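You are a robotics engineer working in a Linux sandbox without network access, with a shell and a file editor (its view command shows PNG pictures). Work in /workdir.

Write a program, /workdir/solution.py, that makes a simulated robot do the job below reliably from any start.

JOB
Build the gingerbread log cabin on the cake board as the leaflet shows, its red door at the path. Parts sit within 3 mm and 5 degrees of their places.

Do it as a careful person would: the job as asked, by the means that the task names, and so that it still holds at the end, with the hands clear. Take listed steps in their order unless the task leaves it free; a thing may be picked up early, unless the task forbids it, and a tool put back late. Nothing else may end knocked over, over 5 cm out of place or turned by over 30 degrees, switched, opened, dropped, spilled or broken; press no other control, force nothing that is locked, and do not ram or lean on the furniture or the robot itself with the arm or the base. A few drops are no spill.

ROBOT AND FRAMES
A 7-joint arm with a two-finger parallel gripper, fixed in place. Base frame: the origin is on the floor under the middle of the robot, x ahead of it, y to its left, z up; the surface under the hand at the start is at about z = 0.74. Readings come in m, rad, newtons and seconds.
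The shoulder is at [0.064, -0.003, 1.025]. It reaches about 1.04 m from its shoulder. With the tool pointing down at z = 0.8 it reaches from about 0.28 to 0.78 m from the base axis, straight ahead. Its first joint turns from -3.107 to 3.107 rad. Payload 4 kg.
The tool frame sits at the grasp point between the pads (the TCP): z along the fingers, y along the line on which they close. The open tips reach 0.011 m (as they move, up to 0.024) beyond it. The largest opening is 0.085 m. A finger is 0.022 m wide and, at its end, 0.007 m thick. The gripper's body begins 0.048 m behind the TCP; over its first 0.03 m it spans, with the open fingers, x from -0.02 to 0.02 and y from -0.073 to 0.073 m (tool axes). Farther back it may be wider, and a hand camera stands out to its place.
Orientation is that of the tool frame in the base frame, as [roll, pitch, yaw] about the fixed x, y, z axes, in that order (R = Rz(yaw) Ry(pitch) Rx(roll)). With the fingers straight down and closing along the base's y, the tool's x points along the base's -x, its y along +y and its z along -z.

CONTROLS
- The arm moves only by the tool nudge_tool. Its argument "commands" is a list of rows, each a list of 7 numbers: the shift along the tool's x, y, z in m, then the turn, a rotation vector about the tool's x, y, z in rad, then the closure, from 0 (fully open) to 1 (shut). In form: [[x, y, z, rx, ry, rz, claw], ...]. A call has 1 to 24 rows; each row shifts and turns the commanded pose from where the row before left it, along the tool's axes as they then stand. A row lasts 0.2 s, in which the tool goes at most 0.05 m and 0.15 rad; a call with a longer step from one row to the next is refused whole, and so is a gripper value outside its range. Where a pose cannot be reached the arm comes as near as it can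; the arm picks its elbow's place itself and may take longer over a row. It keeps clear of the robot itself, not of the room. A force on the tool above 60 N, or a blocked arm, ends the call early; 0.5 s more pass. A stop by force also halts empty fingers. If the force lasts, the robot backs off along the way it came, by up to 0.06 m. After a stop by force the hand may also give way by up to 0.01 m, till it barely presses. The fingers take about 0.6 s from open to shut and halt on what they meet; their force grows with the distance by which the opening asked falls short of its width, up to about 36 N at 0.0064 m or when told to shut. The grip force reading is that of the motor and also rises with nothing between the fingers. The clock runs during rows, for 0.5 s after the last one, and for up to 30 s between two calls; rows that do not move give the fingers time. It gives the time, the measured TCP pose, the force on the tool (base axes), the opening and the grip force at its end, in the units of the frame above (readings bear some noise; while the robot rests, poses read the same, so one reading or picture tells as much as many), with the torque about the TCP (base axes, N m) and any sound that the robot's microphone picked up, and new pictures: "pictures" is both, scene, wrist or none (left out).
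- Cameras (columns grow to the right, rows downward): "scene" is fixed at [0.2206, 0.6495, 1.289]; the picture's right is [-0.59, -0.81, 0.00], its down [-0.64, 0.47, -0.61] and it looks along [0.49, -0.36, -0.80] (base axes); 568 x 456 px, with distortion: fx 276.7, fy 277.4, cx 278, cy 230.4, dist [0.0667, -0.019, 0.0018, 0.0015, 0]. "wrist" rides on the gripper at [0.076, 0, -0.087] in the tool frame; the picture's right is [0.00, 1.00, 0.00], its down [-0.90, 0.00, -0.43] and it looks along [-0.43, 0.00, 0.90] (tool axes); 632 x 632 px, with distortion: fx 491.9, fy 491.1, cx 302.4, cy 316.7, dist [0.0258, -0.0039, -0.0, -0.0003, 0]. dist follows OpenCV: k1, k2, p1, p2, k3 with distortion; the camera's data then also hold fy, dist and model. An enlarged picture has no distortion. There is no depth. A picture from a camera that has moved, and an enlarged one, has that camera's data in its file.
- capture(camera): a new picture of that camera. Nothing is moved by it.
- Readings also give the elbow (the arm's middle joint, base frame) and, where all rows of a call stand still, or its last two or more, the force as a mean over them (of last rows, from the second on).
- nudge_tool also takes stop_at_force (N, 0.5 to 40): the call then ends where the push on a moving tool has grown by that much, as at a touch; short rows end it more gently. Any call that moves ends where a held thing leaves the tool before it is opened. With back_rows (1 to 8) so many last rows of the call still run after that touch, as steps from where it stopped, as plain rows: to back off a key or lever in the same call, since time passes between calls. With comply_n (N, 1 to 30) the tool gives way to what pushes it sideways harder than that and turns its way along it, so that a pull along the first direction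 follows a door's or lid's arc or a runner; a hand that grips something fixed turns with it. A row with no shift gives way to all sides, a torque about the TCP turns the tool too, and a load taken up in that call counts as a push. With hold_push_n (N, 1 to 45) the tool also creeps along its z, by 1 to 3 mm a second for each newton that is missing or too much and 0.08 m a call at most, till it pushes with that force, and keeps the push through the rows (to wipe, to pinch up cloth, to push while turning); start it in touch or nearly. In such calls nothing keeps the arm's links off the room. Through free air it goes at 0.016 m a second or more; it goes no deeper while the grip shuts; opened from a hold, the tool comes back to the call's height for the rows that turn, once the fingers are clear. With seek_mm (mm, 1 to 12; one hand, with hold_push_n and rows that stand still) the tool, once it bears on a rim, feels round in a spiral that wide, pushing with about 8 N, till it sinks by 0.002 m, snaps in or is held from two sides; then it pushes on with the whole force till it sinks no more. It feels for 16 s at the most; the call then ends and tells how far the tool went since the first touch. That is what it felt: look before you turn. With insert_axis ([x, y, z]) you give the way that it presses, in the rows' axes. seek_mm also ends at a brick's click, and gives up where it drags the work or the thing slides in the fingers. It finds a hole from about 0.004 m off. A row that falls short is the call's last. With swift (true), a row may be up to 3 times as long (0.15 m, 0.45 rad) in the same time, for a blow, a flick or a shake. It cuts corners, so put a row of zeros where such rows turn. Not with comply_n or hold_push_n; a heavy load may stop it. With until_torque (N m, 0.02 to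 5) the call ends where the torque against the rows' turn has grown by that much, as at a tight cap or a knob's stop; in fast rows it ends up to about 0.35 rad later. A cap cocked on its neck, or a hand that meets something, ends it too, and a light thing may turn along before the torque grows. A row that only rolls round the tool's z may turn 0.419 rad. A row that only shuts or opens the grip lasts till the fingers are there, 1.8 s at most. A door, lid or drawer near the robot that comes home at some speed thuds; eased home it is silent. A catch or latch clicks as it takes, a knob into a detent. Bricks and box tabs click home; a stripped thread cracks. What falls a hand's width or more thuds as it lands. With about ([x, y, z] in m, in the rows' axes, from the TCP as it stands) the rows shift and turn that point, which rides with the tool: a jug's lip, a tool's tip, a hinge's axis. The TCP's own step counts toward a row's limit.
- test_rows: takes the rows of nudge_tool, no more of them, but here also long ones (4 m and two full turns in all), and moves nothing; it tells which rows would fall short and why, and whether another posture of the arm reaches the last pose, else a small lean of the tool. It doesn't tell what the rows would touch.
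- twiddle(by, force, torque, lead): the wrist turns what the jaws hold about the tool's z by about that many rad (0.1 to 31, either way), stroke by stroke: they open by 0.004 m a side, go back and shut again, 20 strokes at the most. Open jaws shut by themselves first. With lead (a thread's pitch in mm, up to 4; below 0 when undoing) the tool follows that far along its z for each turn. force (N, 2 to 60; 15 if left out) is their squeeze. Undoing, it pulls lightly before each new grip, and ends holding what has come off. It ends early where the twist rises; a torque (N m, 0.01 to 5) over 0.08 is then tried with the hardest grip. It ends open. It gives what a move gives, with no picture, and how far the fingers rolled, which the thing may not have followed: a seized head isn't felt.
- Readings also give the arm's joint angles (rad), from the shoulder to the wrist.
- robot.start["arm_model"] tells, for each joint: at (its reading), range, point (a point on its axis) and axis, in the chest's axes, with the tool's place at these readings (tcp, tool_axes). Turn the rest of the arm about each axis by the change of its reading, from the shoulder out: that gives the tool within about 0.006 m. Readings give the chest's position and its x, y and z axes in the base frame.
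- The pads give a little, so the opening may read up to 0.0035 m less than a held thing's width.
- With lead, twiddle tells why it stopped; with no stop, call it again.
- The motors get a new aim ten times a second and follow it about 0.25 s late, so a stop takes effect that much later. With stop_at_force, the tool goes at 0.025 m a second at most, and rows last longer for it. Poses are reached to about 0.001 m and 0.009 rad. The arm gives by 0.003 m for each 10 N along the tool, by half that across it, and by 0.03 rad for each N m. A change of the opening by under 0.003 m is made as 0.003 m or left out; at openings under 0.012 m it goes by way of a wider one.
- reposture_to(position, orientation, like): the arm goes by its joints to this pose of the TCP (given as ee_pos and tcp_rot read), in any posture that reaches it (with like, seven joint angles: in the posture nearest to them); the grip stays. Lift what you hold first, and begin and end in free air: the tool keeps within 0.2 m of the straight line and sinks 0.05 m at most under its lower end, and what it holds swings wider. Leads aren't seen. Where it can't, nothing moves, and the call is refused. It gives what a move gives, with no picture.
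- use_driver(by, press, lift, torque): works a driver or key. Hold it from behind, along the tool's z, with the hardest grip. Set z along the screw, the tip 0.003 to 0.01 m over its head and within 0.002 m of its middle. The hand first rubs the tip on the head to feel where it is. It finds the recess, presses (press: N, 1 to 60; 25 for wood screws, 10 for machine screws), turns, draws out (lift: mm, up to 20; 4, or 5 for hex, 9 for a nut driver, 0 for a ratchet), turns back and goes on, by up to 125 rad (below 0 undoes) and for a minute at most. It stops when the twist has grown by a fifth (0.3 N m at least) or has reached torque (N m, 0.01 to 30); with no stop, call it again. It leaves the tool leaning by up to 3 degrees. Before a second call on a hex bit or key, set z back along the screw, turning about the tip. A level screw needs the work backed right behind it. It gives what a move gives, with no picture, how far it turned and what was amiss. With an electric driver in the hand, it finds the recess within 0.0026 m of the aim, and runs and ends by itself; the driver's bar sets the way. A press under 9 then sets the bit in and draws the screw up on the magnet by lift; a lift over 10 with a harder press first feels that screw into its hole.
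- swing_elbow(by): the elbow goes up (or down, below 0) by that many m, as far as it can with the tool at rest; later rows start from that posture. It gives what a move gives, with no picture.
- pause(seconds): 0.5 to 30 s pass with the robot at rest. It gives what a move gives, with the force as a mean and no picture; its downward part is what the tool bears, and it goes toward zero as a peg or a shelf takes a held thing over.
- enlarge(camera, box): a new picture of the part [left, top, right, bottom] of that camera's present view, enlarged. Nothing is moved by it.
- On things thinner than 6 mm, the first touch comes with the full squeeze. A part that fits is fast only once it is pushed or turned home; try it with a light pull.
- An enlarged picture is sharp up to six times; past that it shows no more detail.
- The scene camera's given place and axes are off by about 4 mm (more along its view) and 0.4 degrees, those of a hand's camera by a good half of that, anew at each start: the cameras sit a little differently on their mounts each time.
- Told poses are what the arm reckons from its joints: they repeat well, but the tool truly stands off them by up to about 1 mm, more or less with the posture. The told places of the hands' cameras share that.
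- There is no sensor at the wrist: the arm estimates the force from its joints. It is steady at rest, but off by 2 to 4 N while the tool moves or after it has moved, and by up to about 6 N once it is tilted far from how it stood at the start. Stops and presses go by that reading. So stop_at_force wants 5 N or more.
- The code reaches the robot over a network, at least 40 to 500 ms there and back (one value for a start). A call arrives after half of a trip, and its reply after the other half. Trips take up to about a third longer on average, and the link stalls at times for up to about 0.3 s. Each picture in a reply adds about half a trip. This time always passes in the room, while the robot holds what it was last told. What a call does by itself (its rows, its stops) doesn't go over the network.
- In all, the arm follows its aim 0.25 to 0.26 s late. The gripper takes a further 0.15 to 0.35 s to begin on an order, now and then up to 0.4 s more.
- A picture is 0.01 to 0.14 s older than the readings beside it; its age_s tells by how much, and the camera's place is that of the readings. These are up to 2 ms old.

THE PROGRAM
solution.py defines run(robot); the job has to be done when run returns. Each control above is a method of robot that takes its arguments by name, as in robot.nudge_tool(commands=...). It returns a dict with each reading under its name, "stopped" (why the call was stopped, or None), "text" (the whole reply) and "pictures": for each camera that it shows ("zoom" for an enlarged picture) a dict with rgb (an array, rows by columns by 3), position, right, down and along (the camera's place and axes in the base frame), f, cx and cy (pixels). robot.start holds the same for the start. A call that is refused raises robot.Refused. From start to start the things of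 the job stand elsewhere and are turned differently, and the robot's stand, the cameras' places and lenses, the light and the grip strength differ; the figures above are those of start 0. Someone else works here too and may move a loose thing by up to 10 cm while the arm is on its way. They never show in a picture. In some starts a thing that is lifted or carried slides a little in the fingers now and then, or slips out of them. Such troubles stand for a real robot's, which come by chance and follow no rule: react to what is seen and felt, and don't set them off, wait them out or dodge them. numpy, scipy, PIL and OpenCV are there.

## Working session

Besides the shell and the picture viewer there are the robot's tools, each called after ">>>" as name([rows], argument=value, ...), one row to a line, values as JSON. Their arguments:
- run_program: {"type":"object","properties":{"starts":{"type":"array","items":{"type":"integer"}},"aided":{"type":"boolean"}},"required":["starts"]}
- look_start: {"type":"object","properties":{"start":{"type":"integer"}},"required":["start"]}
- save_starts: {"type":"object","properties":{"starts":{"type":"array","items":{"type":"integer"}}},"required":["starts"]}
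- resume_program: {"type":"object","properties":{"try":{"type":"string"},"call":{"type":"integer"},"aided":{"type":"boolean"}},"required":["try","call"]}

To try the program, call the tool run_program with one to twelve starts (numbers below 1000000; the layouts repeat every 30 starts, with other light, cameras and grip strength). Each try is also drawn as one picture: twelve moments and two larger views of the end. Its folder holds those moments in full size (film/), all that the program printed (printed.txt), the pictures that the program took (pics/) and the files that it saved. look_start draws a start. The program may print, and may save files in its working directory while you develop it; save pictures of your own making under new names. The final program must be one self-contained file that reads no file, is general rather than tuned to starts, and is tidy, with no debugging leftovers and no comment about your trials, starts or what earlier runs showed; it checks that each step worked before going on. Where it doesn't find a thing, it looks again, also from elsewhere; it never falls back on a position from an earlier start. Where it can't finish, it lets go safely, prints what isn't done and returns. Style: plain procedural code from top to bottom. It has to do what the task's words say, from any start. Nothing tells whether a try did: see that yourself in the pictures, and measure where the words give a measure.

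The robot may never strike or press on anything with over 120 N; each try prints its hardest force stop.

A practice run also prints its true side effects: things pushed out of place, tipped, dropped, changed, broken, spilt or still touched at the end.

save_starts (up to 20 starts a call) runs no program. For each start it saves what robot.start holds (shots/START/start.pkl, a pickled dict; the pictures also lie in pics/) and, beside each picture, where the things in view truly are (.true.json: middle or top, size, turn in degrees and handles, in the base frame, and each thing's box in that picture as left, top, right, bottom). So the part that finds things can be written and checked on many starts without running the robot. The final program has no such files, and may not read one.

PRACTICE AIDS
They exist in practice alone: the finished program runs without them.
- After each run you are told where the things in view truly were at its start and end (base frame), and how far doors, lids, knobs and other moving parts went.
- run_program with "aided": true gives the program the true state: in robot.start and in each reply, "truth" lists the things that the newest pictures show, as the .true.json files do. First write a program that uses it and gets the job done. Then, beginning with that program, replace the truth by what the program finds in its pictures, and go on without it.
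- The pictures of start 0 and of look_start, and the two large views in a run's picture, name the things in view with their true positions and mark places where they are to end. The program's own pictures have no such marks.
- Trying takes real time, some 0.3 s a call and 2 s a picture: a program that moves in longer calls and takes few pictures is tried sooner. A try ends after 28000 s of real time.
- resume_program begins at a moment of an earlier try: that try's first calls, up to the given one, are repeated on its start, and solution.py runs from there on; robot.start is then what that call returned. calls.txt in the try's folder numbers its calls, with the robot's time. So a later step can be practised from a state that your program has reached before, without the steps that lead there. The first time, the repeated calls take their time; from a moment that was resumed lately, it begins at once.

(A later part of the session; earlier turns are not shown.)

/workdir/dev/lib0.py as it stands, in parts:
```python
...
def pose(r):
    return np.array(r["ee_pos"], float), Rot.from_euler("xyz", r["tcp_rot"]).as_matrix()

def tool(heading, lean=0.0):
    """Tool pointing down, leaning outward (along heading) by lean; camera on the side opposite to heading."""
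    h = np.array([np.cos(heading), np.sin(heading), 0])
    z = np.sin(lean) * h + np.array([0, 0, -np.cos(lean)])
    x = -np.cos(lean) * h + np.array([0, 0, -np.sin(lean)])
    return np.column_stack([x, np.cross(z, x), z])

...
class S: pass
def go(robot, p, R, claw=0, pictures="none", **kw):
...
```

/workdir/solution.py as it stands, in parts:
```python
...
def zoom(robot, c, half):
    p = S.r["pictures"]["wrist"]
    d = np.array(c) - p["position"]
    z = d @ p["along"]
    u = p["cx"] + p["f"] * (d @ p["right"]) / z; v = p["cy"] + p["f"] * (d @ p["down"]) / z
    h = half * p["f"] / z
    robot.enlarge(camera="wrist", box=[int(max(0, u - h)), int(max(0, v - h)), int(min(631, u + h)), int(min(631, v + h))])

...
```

View /workdir/dev/a.png

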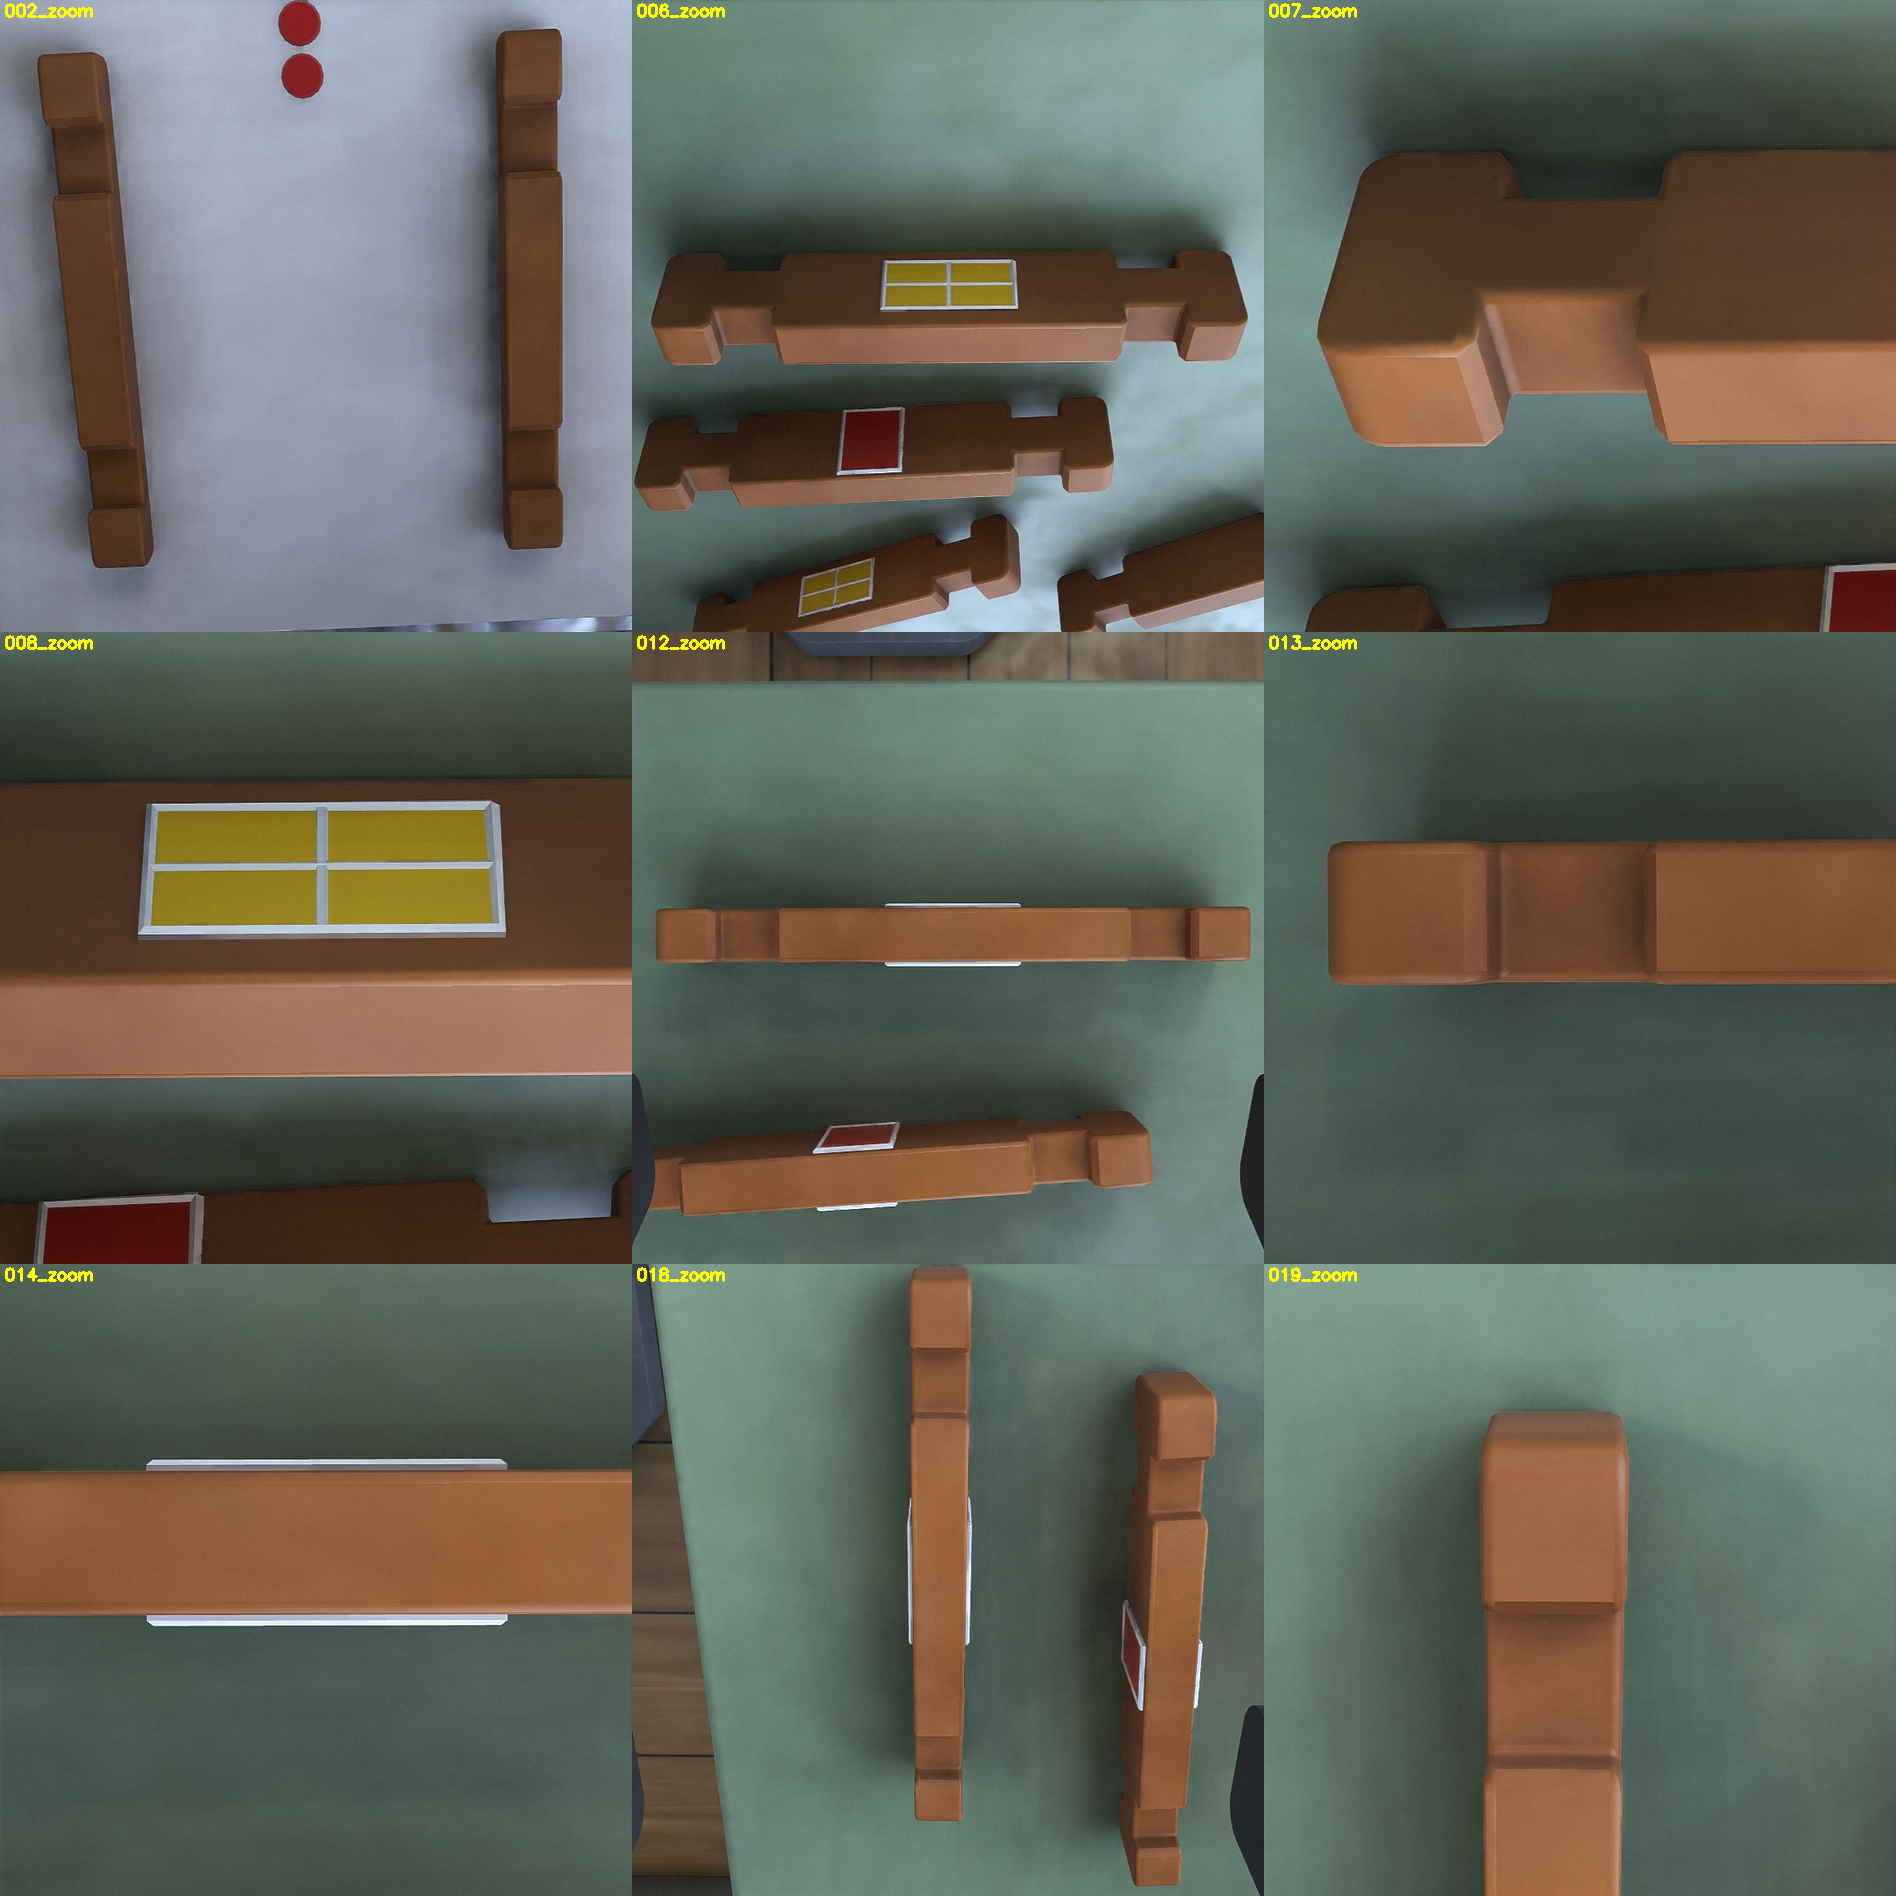

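View /workdir/dev/b.png

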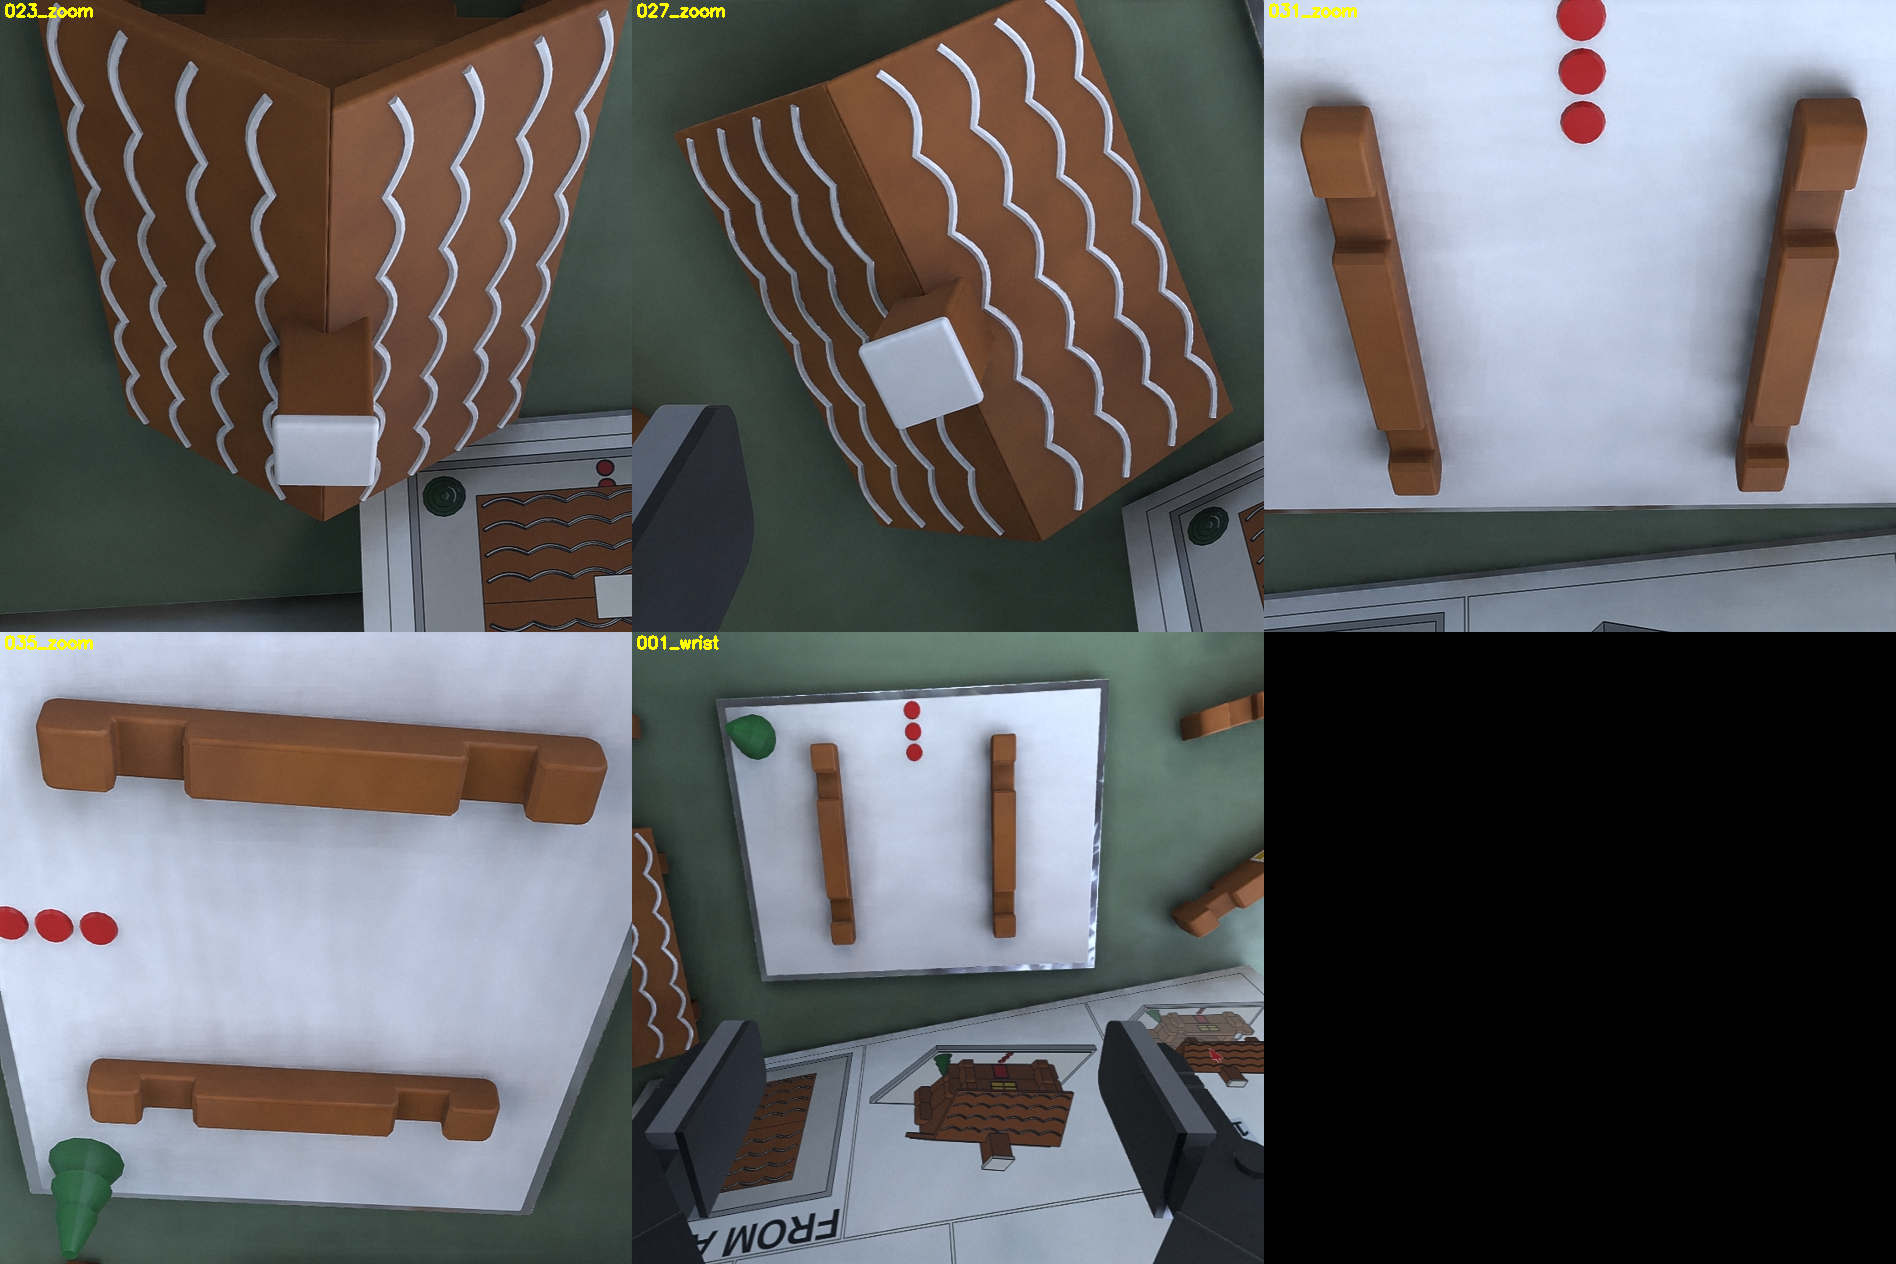

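```bash
cd /workdir; cat > dev/util.py <<'EOF'
import json,cv2,numpy as np
def load(path):
    d=json.load(open(path+'.json'))
    p={k:(np.array(v,float) if isinstance(v,list) else v) for k,v in d.items()}
    p['rgb']=cv2.imread(path+'.png')[...,::-1].copy()
    return p
def project(p,P):
    d=np.asarray(P,float)-p['position']
    z=d@p['along']; x=d@p['right']/z; y=d@p['down']/z
    if 'dist' in p:
        k1,k2,p1,p2,k3=p['dist']; r2=x*x+y*y; g=1+k1*r2+k2*r2*r2+k3*r2**3
        x,y=x*g+2*p1*x*y+p2*(r2+2*x*x), y*g+p1*(r2+2*y*y)+2*p2*x*y
    return np.stack([p['cx']+p['f']*x,p['cy']+p.get('fy',p['f'])*y],-1)
def rect(p,o,u,v,ur,vr,s=10,grid=5):
    U,V=np.meshgrid(np.arange(ur[0]*s,ur[1]*s)/s,np.arange(vr[1]*s,vr[0]*s,-1)/s)
    q=project(p,np.array(o)+U[...,None]*np.array(u)/1000+V[...,None]*np.array(v)/1000).astype(np.float32)
    im=cv2.remap(p['rgb'],q[...,0],q[...,1],cv2.INTER_CUBIC)[...,::-1].copy()
    im=(255*(im/255.)**0.7).astype(np.uint8)
    ov=im.copy()
    for a in range(ur[0]//grid*grid,ur[1],grid):
        x=int((a-ur[0])*s); cv2.line(ov,(x,0),(x,im.shape[0]),(255,255,0) if a%10==0 else (0,0,0),1)
    for a in range(vr[0]//grid*grid,vr[1],grid):
        y=int((vr[1]-a)*s); cv2.line(ov,(0,y),(im.shape[1],y),(255,255,0) if a%10==0 else (0,0,0),1)
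    im=cv2.addWeighted(im,0.7,ov,0.3,0)
    for a in range(ur[0]//10*10,ur[1],10): cv2.putText(im,str(a),(int((a-ur[0])*s),12),0,0.4,(0,255,255),1)
    for a in range(vr[0]//10*10,vr[1],10): cv2.putText(im,str(a),(0,int((vr[1]-a)*s)),0,0.4,(0,255,255),1)
    return im
def ax(deg): 
    a=np.radians(deg); return np.array([np.cos(a),np.sin(a),0]),np.array([-np.sin(a),np.cos(a),0]),np.array([0,0,1.])
EOF
cat > dev/t1.py <<'EOF'
from util import *
P='../runs/004_start0/pics/'
x,y,z=ax(-45); w=np.array([0.326,0.429,0.754])
a=rect(load(P+'006_zoom'),w-0.0065*y,x,z,(-80,80),(-20,20),11)
b=rect(load(P+'012_zoom'),w+0.014*z,x,y,(-80,80),(-12,12),11)
c=rect(load(P+'007_zoom'),w-0.0065*y,x,z,(0,80),(-20,20),22,1)
x,y,z=ax(-55); w=np.array([0.574,0.313,0.75])
d=rect(load(P+'035_zoom'),w-0.0565*x,y,z,(-80,80),(-10,22),11)
cv2.imwrite('a.png',np.vstack([a,b,c,d]))
a=rect(load(P+'001_wrist'),w,x,y,(-120,120),(-95,95),4)
b=rect(load(P+'002_zoom'),w+0.014*z,x,y,(-70,70),(-66,66),7)
cv2.imwrite('b.png',np.hstack([np.pad(a,((0,b.shape[0]-a.shape[0]),(0,0),(0,0))),b]))
EOF
cd dev; python3 t1.py
```

```text
(no output)
```

View /workdir/dev/a.png

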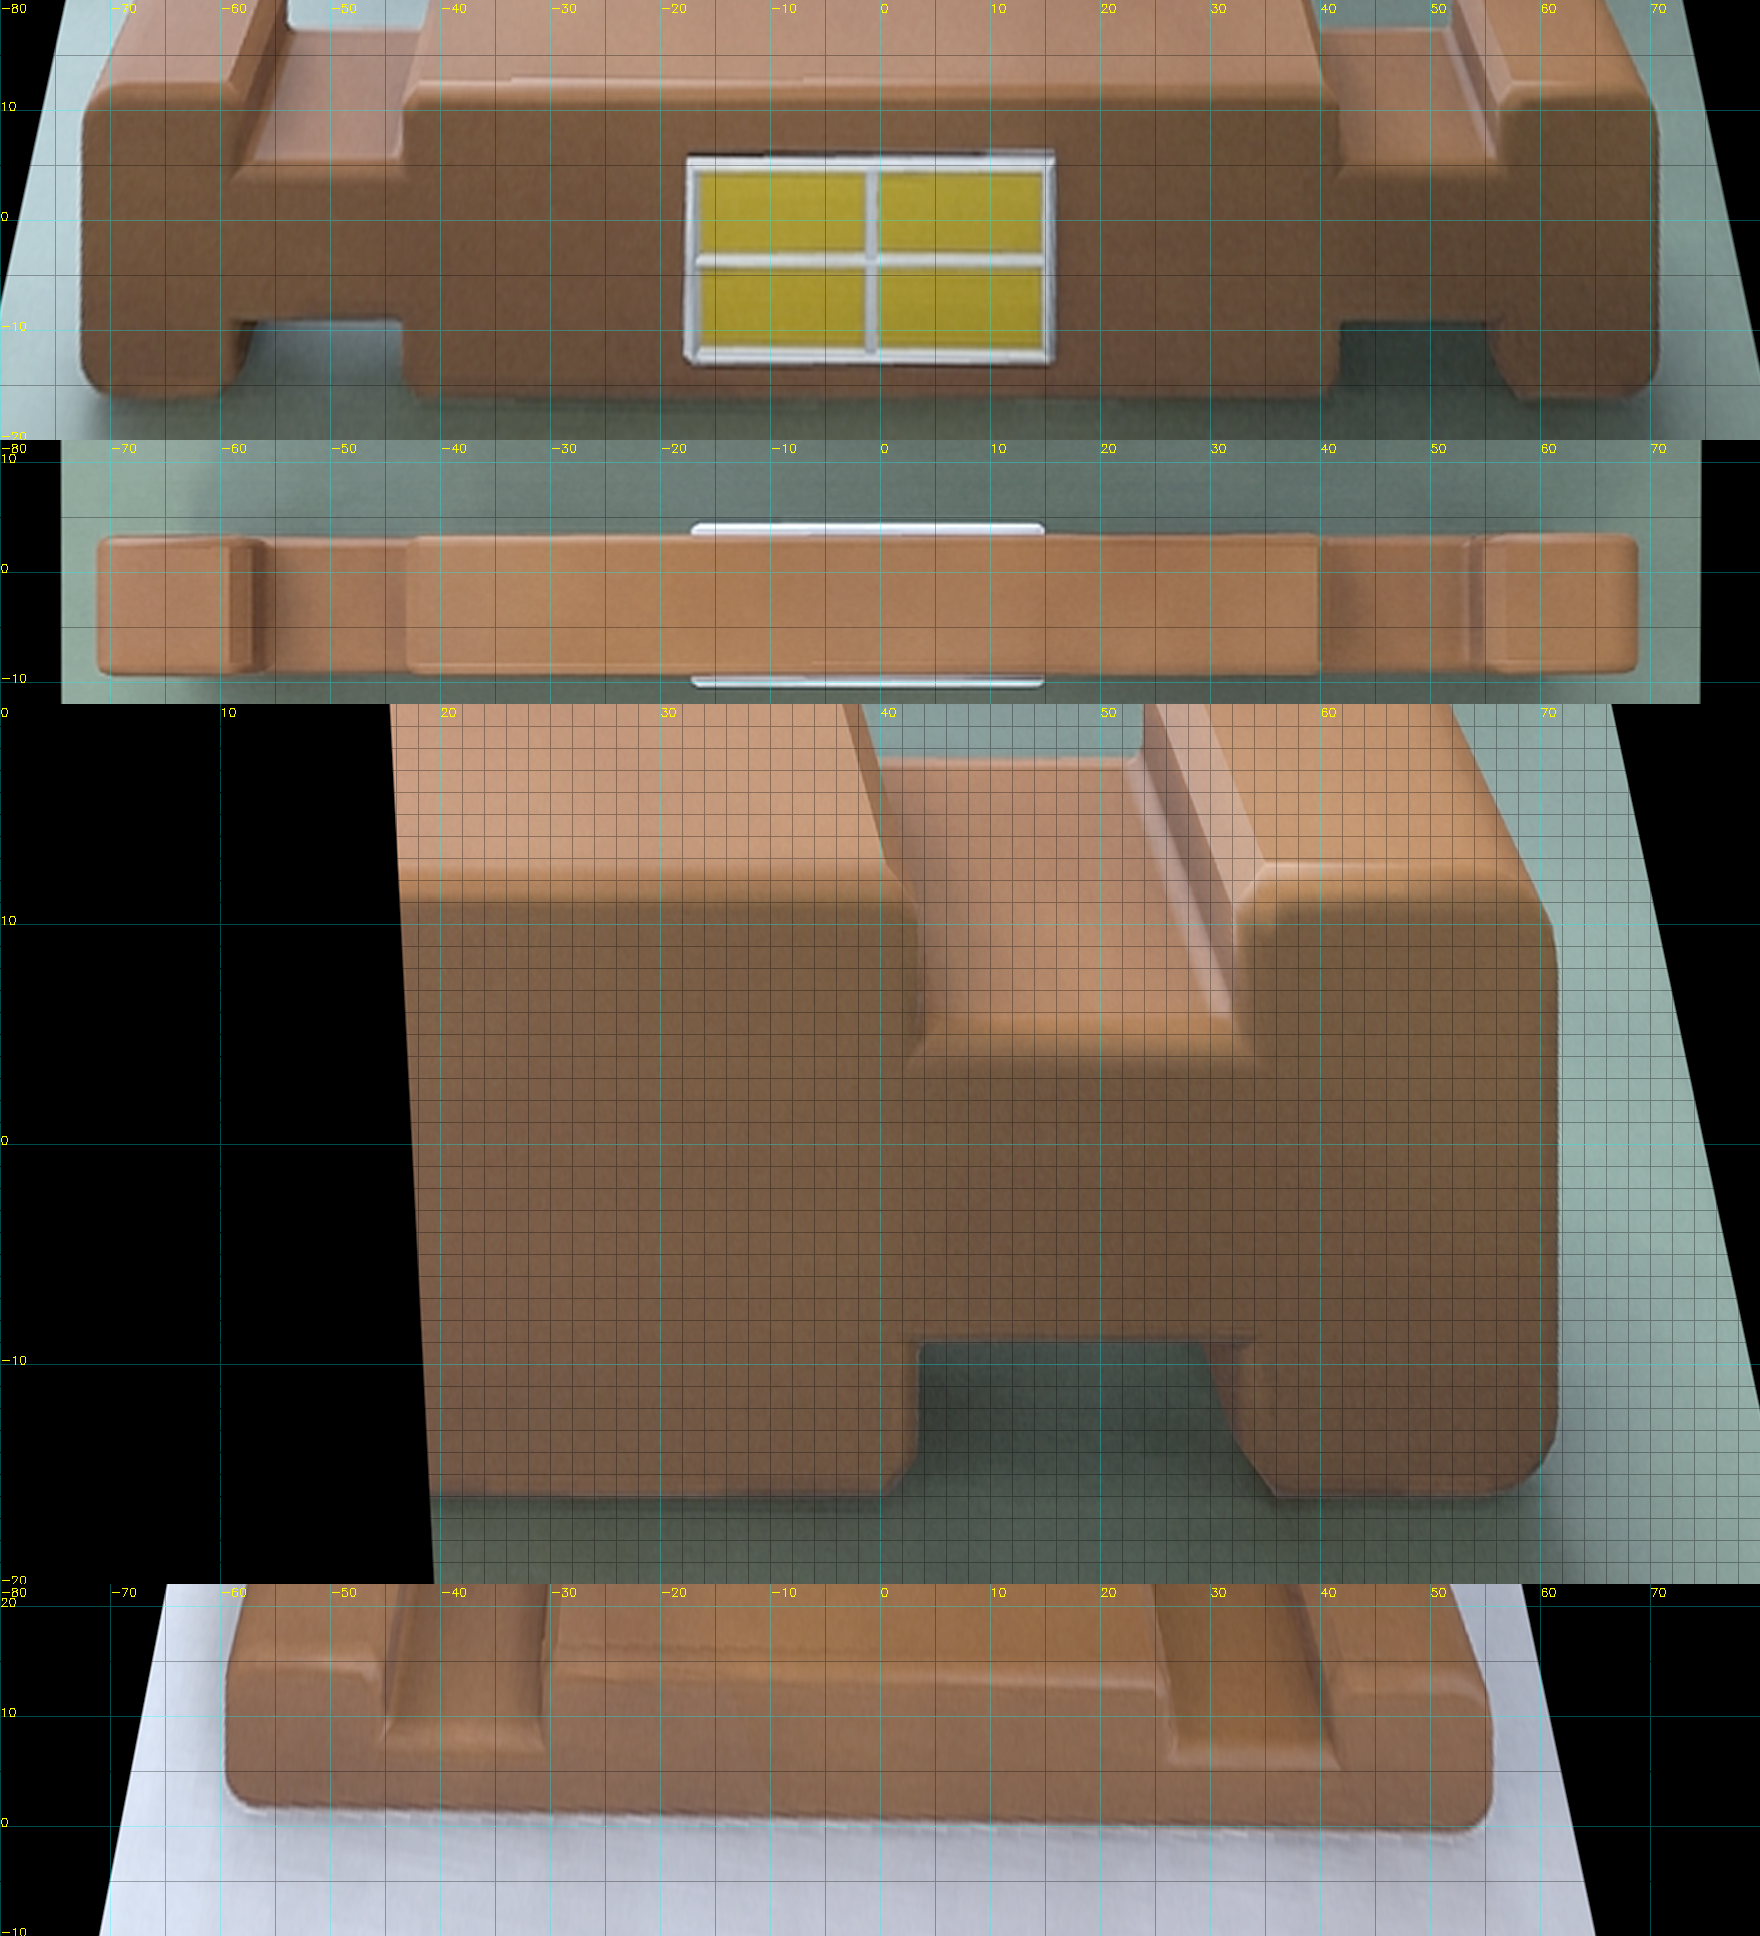

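View /workdir/dev/b.png

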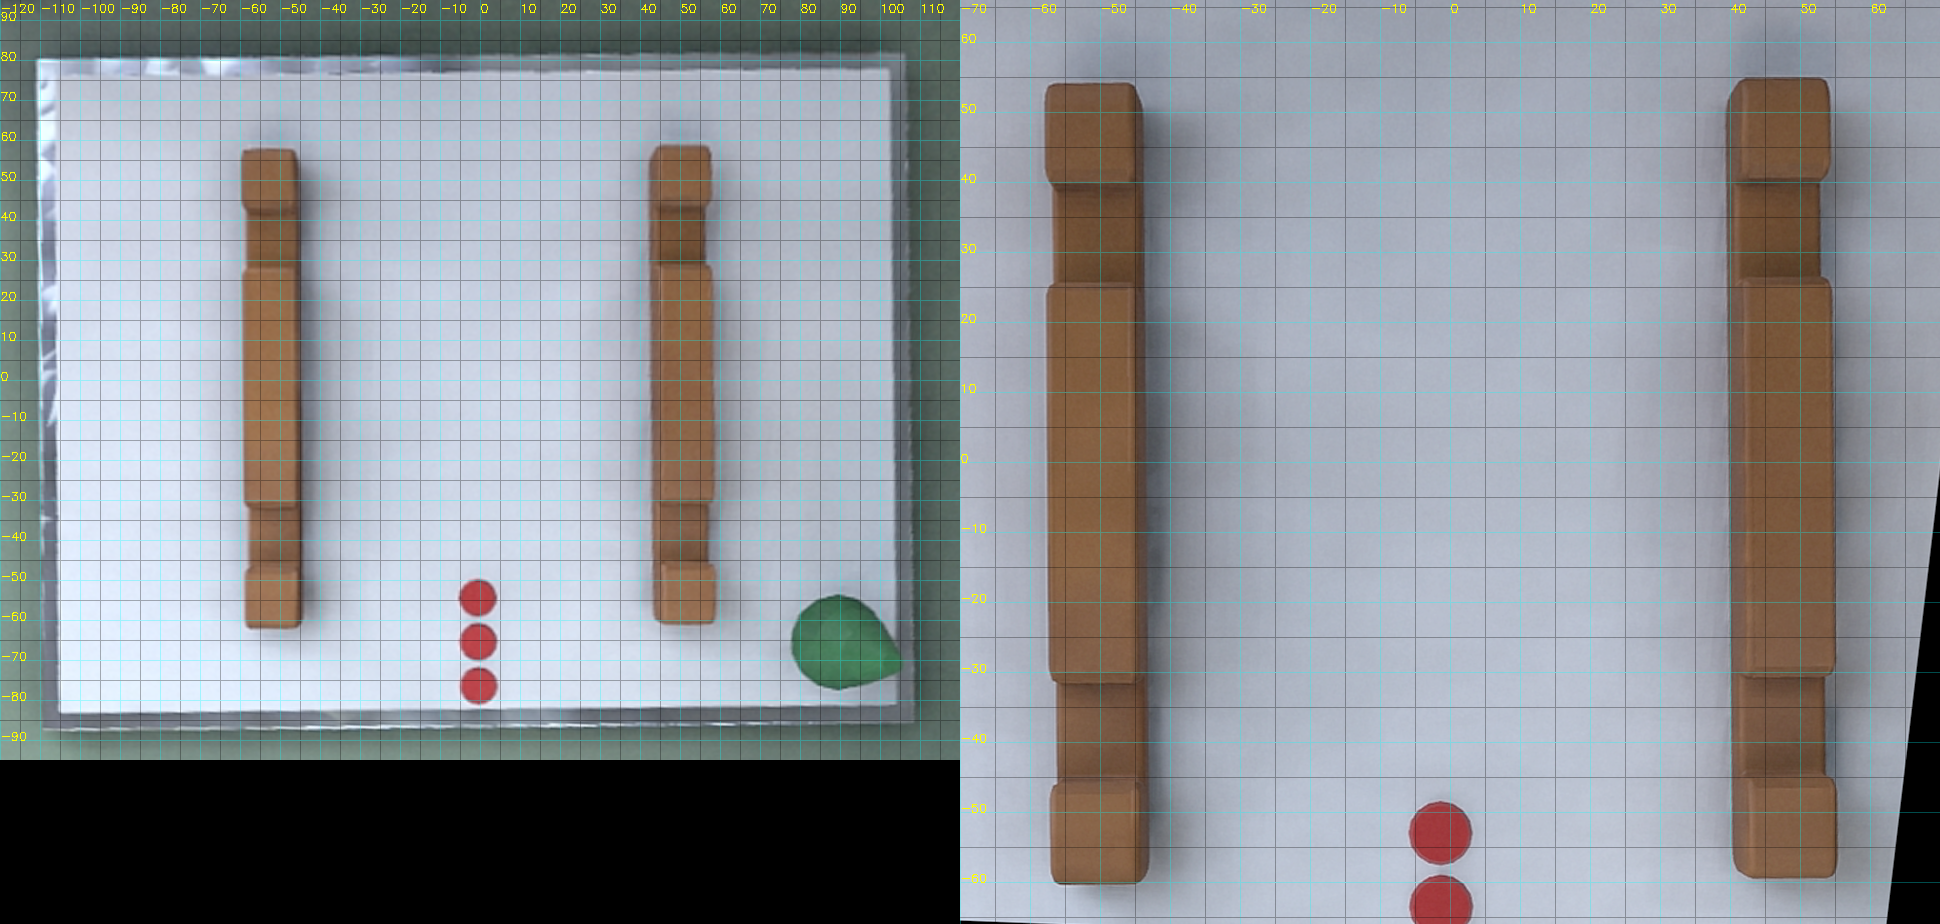

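```bash
cd /workdir; cat >> dev/lib0.py <<'EOF'

CAM = np.array([0.076, 0, -0.087])
def view(robot, c, heading, lean, dist, up=0.25, claw=0):
    R = tool(np.radians(heading), np.radians(lean))
    along = R @ np.array([-0.43, 0, 0.9]); down = R @ np.array([-0.9, 0, -0.43])
    d = along - up * down; d /= np.linalg.norm(d)
    cam = np.array(c) - dist * d
    return go(robot, cam - R @ CAM, R, claw, pictures="wrist")
def zoom(robot, c, half, cam="wrist"):
    p = S.r["pictures"][cam]
    d = np.array(c) - p["position"]
    z = d @ p["along"]
    u = p["cx"] + p["f"] * (d @ p["right"]) / z; v = p["cy"] + p["f"] * (d @ p["down"]) / z
    h = half * p["f"] / z
    H, W = p["rgb"].shape[:2]
    robot.enlarge(camera=cam, box=[int(max(0, u - h)), int(max(0, v - h)), int(min(W - 1, u + h)), int(min(H - 1, v + h))])
EOF
cat dev/lib0.py > solution.py; cat >> solution.py <<'EOF'

def run(robot):
    S.r = robot.start
    go(robot, [0.35, 0.35, 1.1], tool(np.radians(-60), 0))
    for az in (65, 35, 5, -20):
        a = np.radians(az)
        view(robot, [0.06 + 0.58 * np.cos(a), 0.58 * np.sin(a), 0.74], az - 180, -25.5, 0.48, 0)
    # small moves
    R = tool(np.radians(-100), 0); p = np.array([0.55, 0.25, 0.9])
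    go(robot, [0.55, 0.2, 1.0], R)
    go(robot, p, R)
    p0, R0 = pose(S.r)
    def rep(tag):
        p1, R1 = pose(S.r)
        print(tag, np.round(1000 * R0.T @ (p1 - p0), 2), np.round(1000 * Rot.from_matrix(R0.T @ R1).as_rotvec(), 1), S.r["contact_force"], S.r["time_s"])
    for row in [[0]*6]*2 + [[0.0003, 0, 0, 0, 0, 0]] * 5 + [[-0.0003, 0, 0, 0, 0, 0]] * 5 + [[0, 0.0005, 0, 0, 0, 0]] * 4 + [[0, -0.0005, 0, 0, 0, 0]] * 4 + [[0, 0, 0, 0, 0, 0.003]] * 4 + [[0, 0, 0, 0, 0, -0.003]] * 4 + [[0, 0, 0.005, 0, 0, 0]] * 3+ [[0, 0, -0.005, 0, 0, 0]] * 3:
        S.r = robot.nudge_tool(commands=[row + [0]], pictures="none"); rep(row)
    print(S.r["text"])
    # gripper seen by the scene camera
    R = tool(np.radians(-126), 0); p = np.array([0.4, 0.5, 1.0])
    go(robot, p, R, pictures="both"); zoom(robot, p + [0, 0, 0.08], 0.15, "scene")
    R = tool(np.radians(-36), 0)
    for claw in (0, 0.6, 0.85, 1):
        go(robot, p, R, claw); 
        S.r = robot.nudge_tool(commands=[[0] * 6 + [claw]], pictures="both"); zoom(robot, p + [0, 0, 0.04], 0.11, "scene")
        print(claw, S.r["grip_width"], S.r["finger_force"])
    t = robot.test_rows(commands=[[0, 0, 0.1, 0, 0, 0, 0], [-0.6, 0, 0, 0, 0, 0, 0]])
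    print({k: v for k, v in t.items() if k not in ("pictures", "truth")})
    t = robot.test_rows(commands=[[0, 0, 0.1, 0, 0, 0, 0]])
    print({k: v for k, v in t.items() if k not in ("pictures", "truth")})
    t = robot.test_rows(commands=[[0, 0, 0, 0, 0, -2.5, 0]])
    print({k: v for k, v in t.items() if k not in ("pictures", "truth")})
EOF
```

```text
(no output)
```

>>> run_program(starts=[0], aided=true)

```text
start 0: the program ran to its end; ended at 77 s after 58 calls; force stops 0; side effects: none; picture: runs/005_start0/film.png
truly, at the start (base frame, m): cake board middle [0.574, 0.313, 0.764], turned -55.0 degrees; door log middle [0.384, 0.454, 0.754], turned -41.0 degrees; long log middle [0.642, 0.079, 0.754], turned 119.0 degrees; short log middle [0.35, 0.587, 0.754], turned -12.0 degrees; window log middle [0.326, 0.429, 0.754], turned -45.0 degrees; short log middle [0.829, 0.049, 0.754], turned 64.0 degrees; window log middle [0.459, 0.502, 0.754], turned 161.0 degrees; cabin roof middle [0.745, 0.169, 0.784], turned 37.0 degrees; cabin leaflet middle [0.712, 0.43, 0.888], turned -45.0 degrees
truly, at the end (base frame, m): cake board middle [0.574, 0.313, 0.764], turned -55.0 degrees; door log middle [0.384, 0.454, 0.754], turned -41.0 degrees; long log middle [0.642, 0.079, 0.754], turned 119.0 degrees; short log middle [0.35, 0.587, 0.754], turned -12.0 degrees; window log middle [0.326, 0.429, 0.754], turned -45.0 degrees; window log middle [0.459, 0.502, 0.754], turned 161.0 degrees; cabin roof middle [0.745, 0.169, 0.784], turned 37.0 degrees; cabin leaflet middle [0.712, 0.43, 0.888], turned -45.0 degrees
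, -1.8, 0.6] 49.1
[0, 0, 0.005, 0, 0, 0] [-0.14 -0.26  5.9 ] [ 0.  2. -0.] [0.4, -1.8, 0.6] 50.2
[0, 0, 0.005, 0, 0, 0] [ 0.12  0.02 10.2 ] [ 0.  2. -0.] [-0.8, -1.7, 0.8] 51.3
[0, 0, 0.005, 0, 0, 0] [ 0.6  -0.75 15.5 ] [ 0.  2. -0.] [-2.1, -1.4, 0.0] 52.4
[0, 0, -0.005, 0, 0, 0] [-0.08  0.05  9.4 ] [-2.  4. -0.] [-0.6, -1.4, -0.6] 53.5
[0, 0, -0.005, 0, 0, 0] [-0.2  -0.05  5.  ] [-2.  4. -0.] [-0.5, -2.2, -0.5] 54.6
[0, 0, -0.005, 0, 0, 0] [-0.38 -0.44  0.3 ] [-2.  4. -0.] [-0.8, -2.3, -0.2] 55.7
time_s: 55.7
ee_pos: [0.5492, 0.2498, 0.9002]
tcp_rot: [-3.14, -0.002, 1.398]
contact_force: [-0.8, -2.3, -0.2]
moment: [0.23, -0.19, -0.09]
grip_width: 0.0853
finger_force: 0.1
joint angles: [0.648, 0.7, 0.323, 1.349, -0.23, 1.131, 1.101]
elbow: [0.281, 0.1601, 1.345]
joints allow a turn about the tool's z of: [4.712, -2.793]
chest position: [-0.0001, 0.0001, 1.0247]
chest axes: [[1.0, 0.0, 0.0], [0.0, 1.0, 0.0], [0.0, 0.0, 1.0]]
go [0.4 0.5 1. ] err [-0.0002  0.0003  0.0008] [ 0.0006 -0.005   0.0035] None [1.147, 0.785, 0.45, 0.867, -0.312, 1.55, 0.131] [-0.2, -1.6, -1.0]
go [0.4 0.5 1. ] err [ 0.0012  0.0002 -0.0004] [-0.0056  0.002  -0.0067] None [1.014, 0.759, 0.112, 0.88, -0.079, 1.501, 1.592] [-0.1, -0.9, -1.6]
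0 0.0853 0.1
go [0.4 0.5 1. ] err [-0.0007  0.0004 -0.0002] [ 0.0036  0.002  -0.0037] None [1.016, 0.764, 0.112, 0.869, -0.079, 1.515, 1.587] [0.8, -0.3, -0.2]
0.6 0.034 0.1
go [0.4 0.5 1. ] err [ 0.0001 -0.0005  0.0007] [-0.0066  0.002   0.0053] None [1.016, 0.754, 0.113, 0.883, -0.08, 1.501, 1.58] [1.4, 0.1, -1.2]
0.85 0.0132 0.0
go [0.4 0.5 1. ] err [ 0.0003 -0.0002 -0.0003] [ 0.0016 -0.007  -0.0037] None [1.021, 0.764, 0.115, 0.869, -0.072, 1.515, 1.583] [1.3, 0.0, -1.5]
1 0.0 27.2
{'stopped': None, 'text': 'would fall short: row 2 (row 2: joint 4 at its end (1 is at the shoulder); short by 0.201 m and 0.0 rad; no clear posture reaches the last pose from here)', 'would fall short': 'row 2 (row 2: joint 4 at its end (1 is at the shoulder); short by 0.201 m and 0.0 rad; no clear posture reaches the last pose from here)'}
{'stopped': None, 'text': 'every row is in reach', 'every row is in reach': ''}
{'stopped': None, 'text': 'would fall short: row 1 (row 1: joint 6, 7 at its end (1 is at the shoulder); short by 0.001 m and 0.419 rad; another posture of the arm reaches the last pose)', 'would fall short': 'row 1 (row 1: joint 6, 7 at its end (1 is at the shoulder); short by 0.001 m and 0.419 rad; another posture of the arm reaches the last pose)'}
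```

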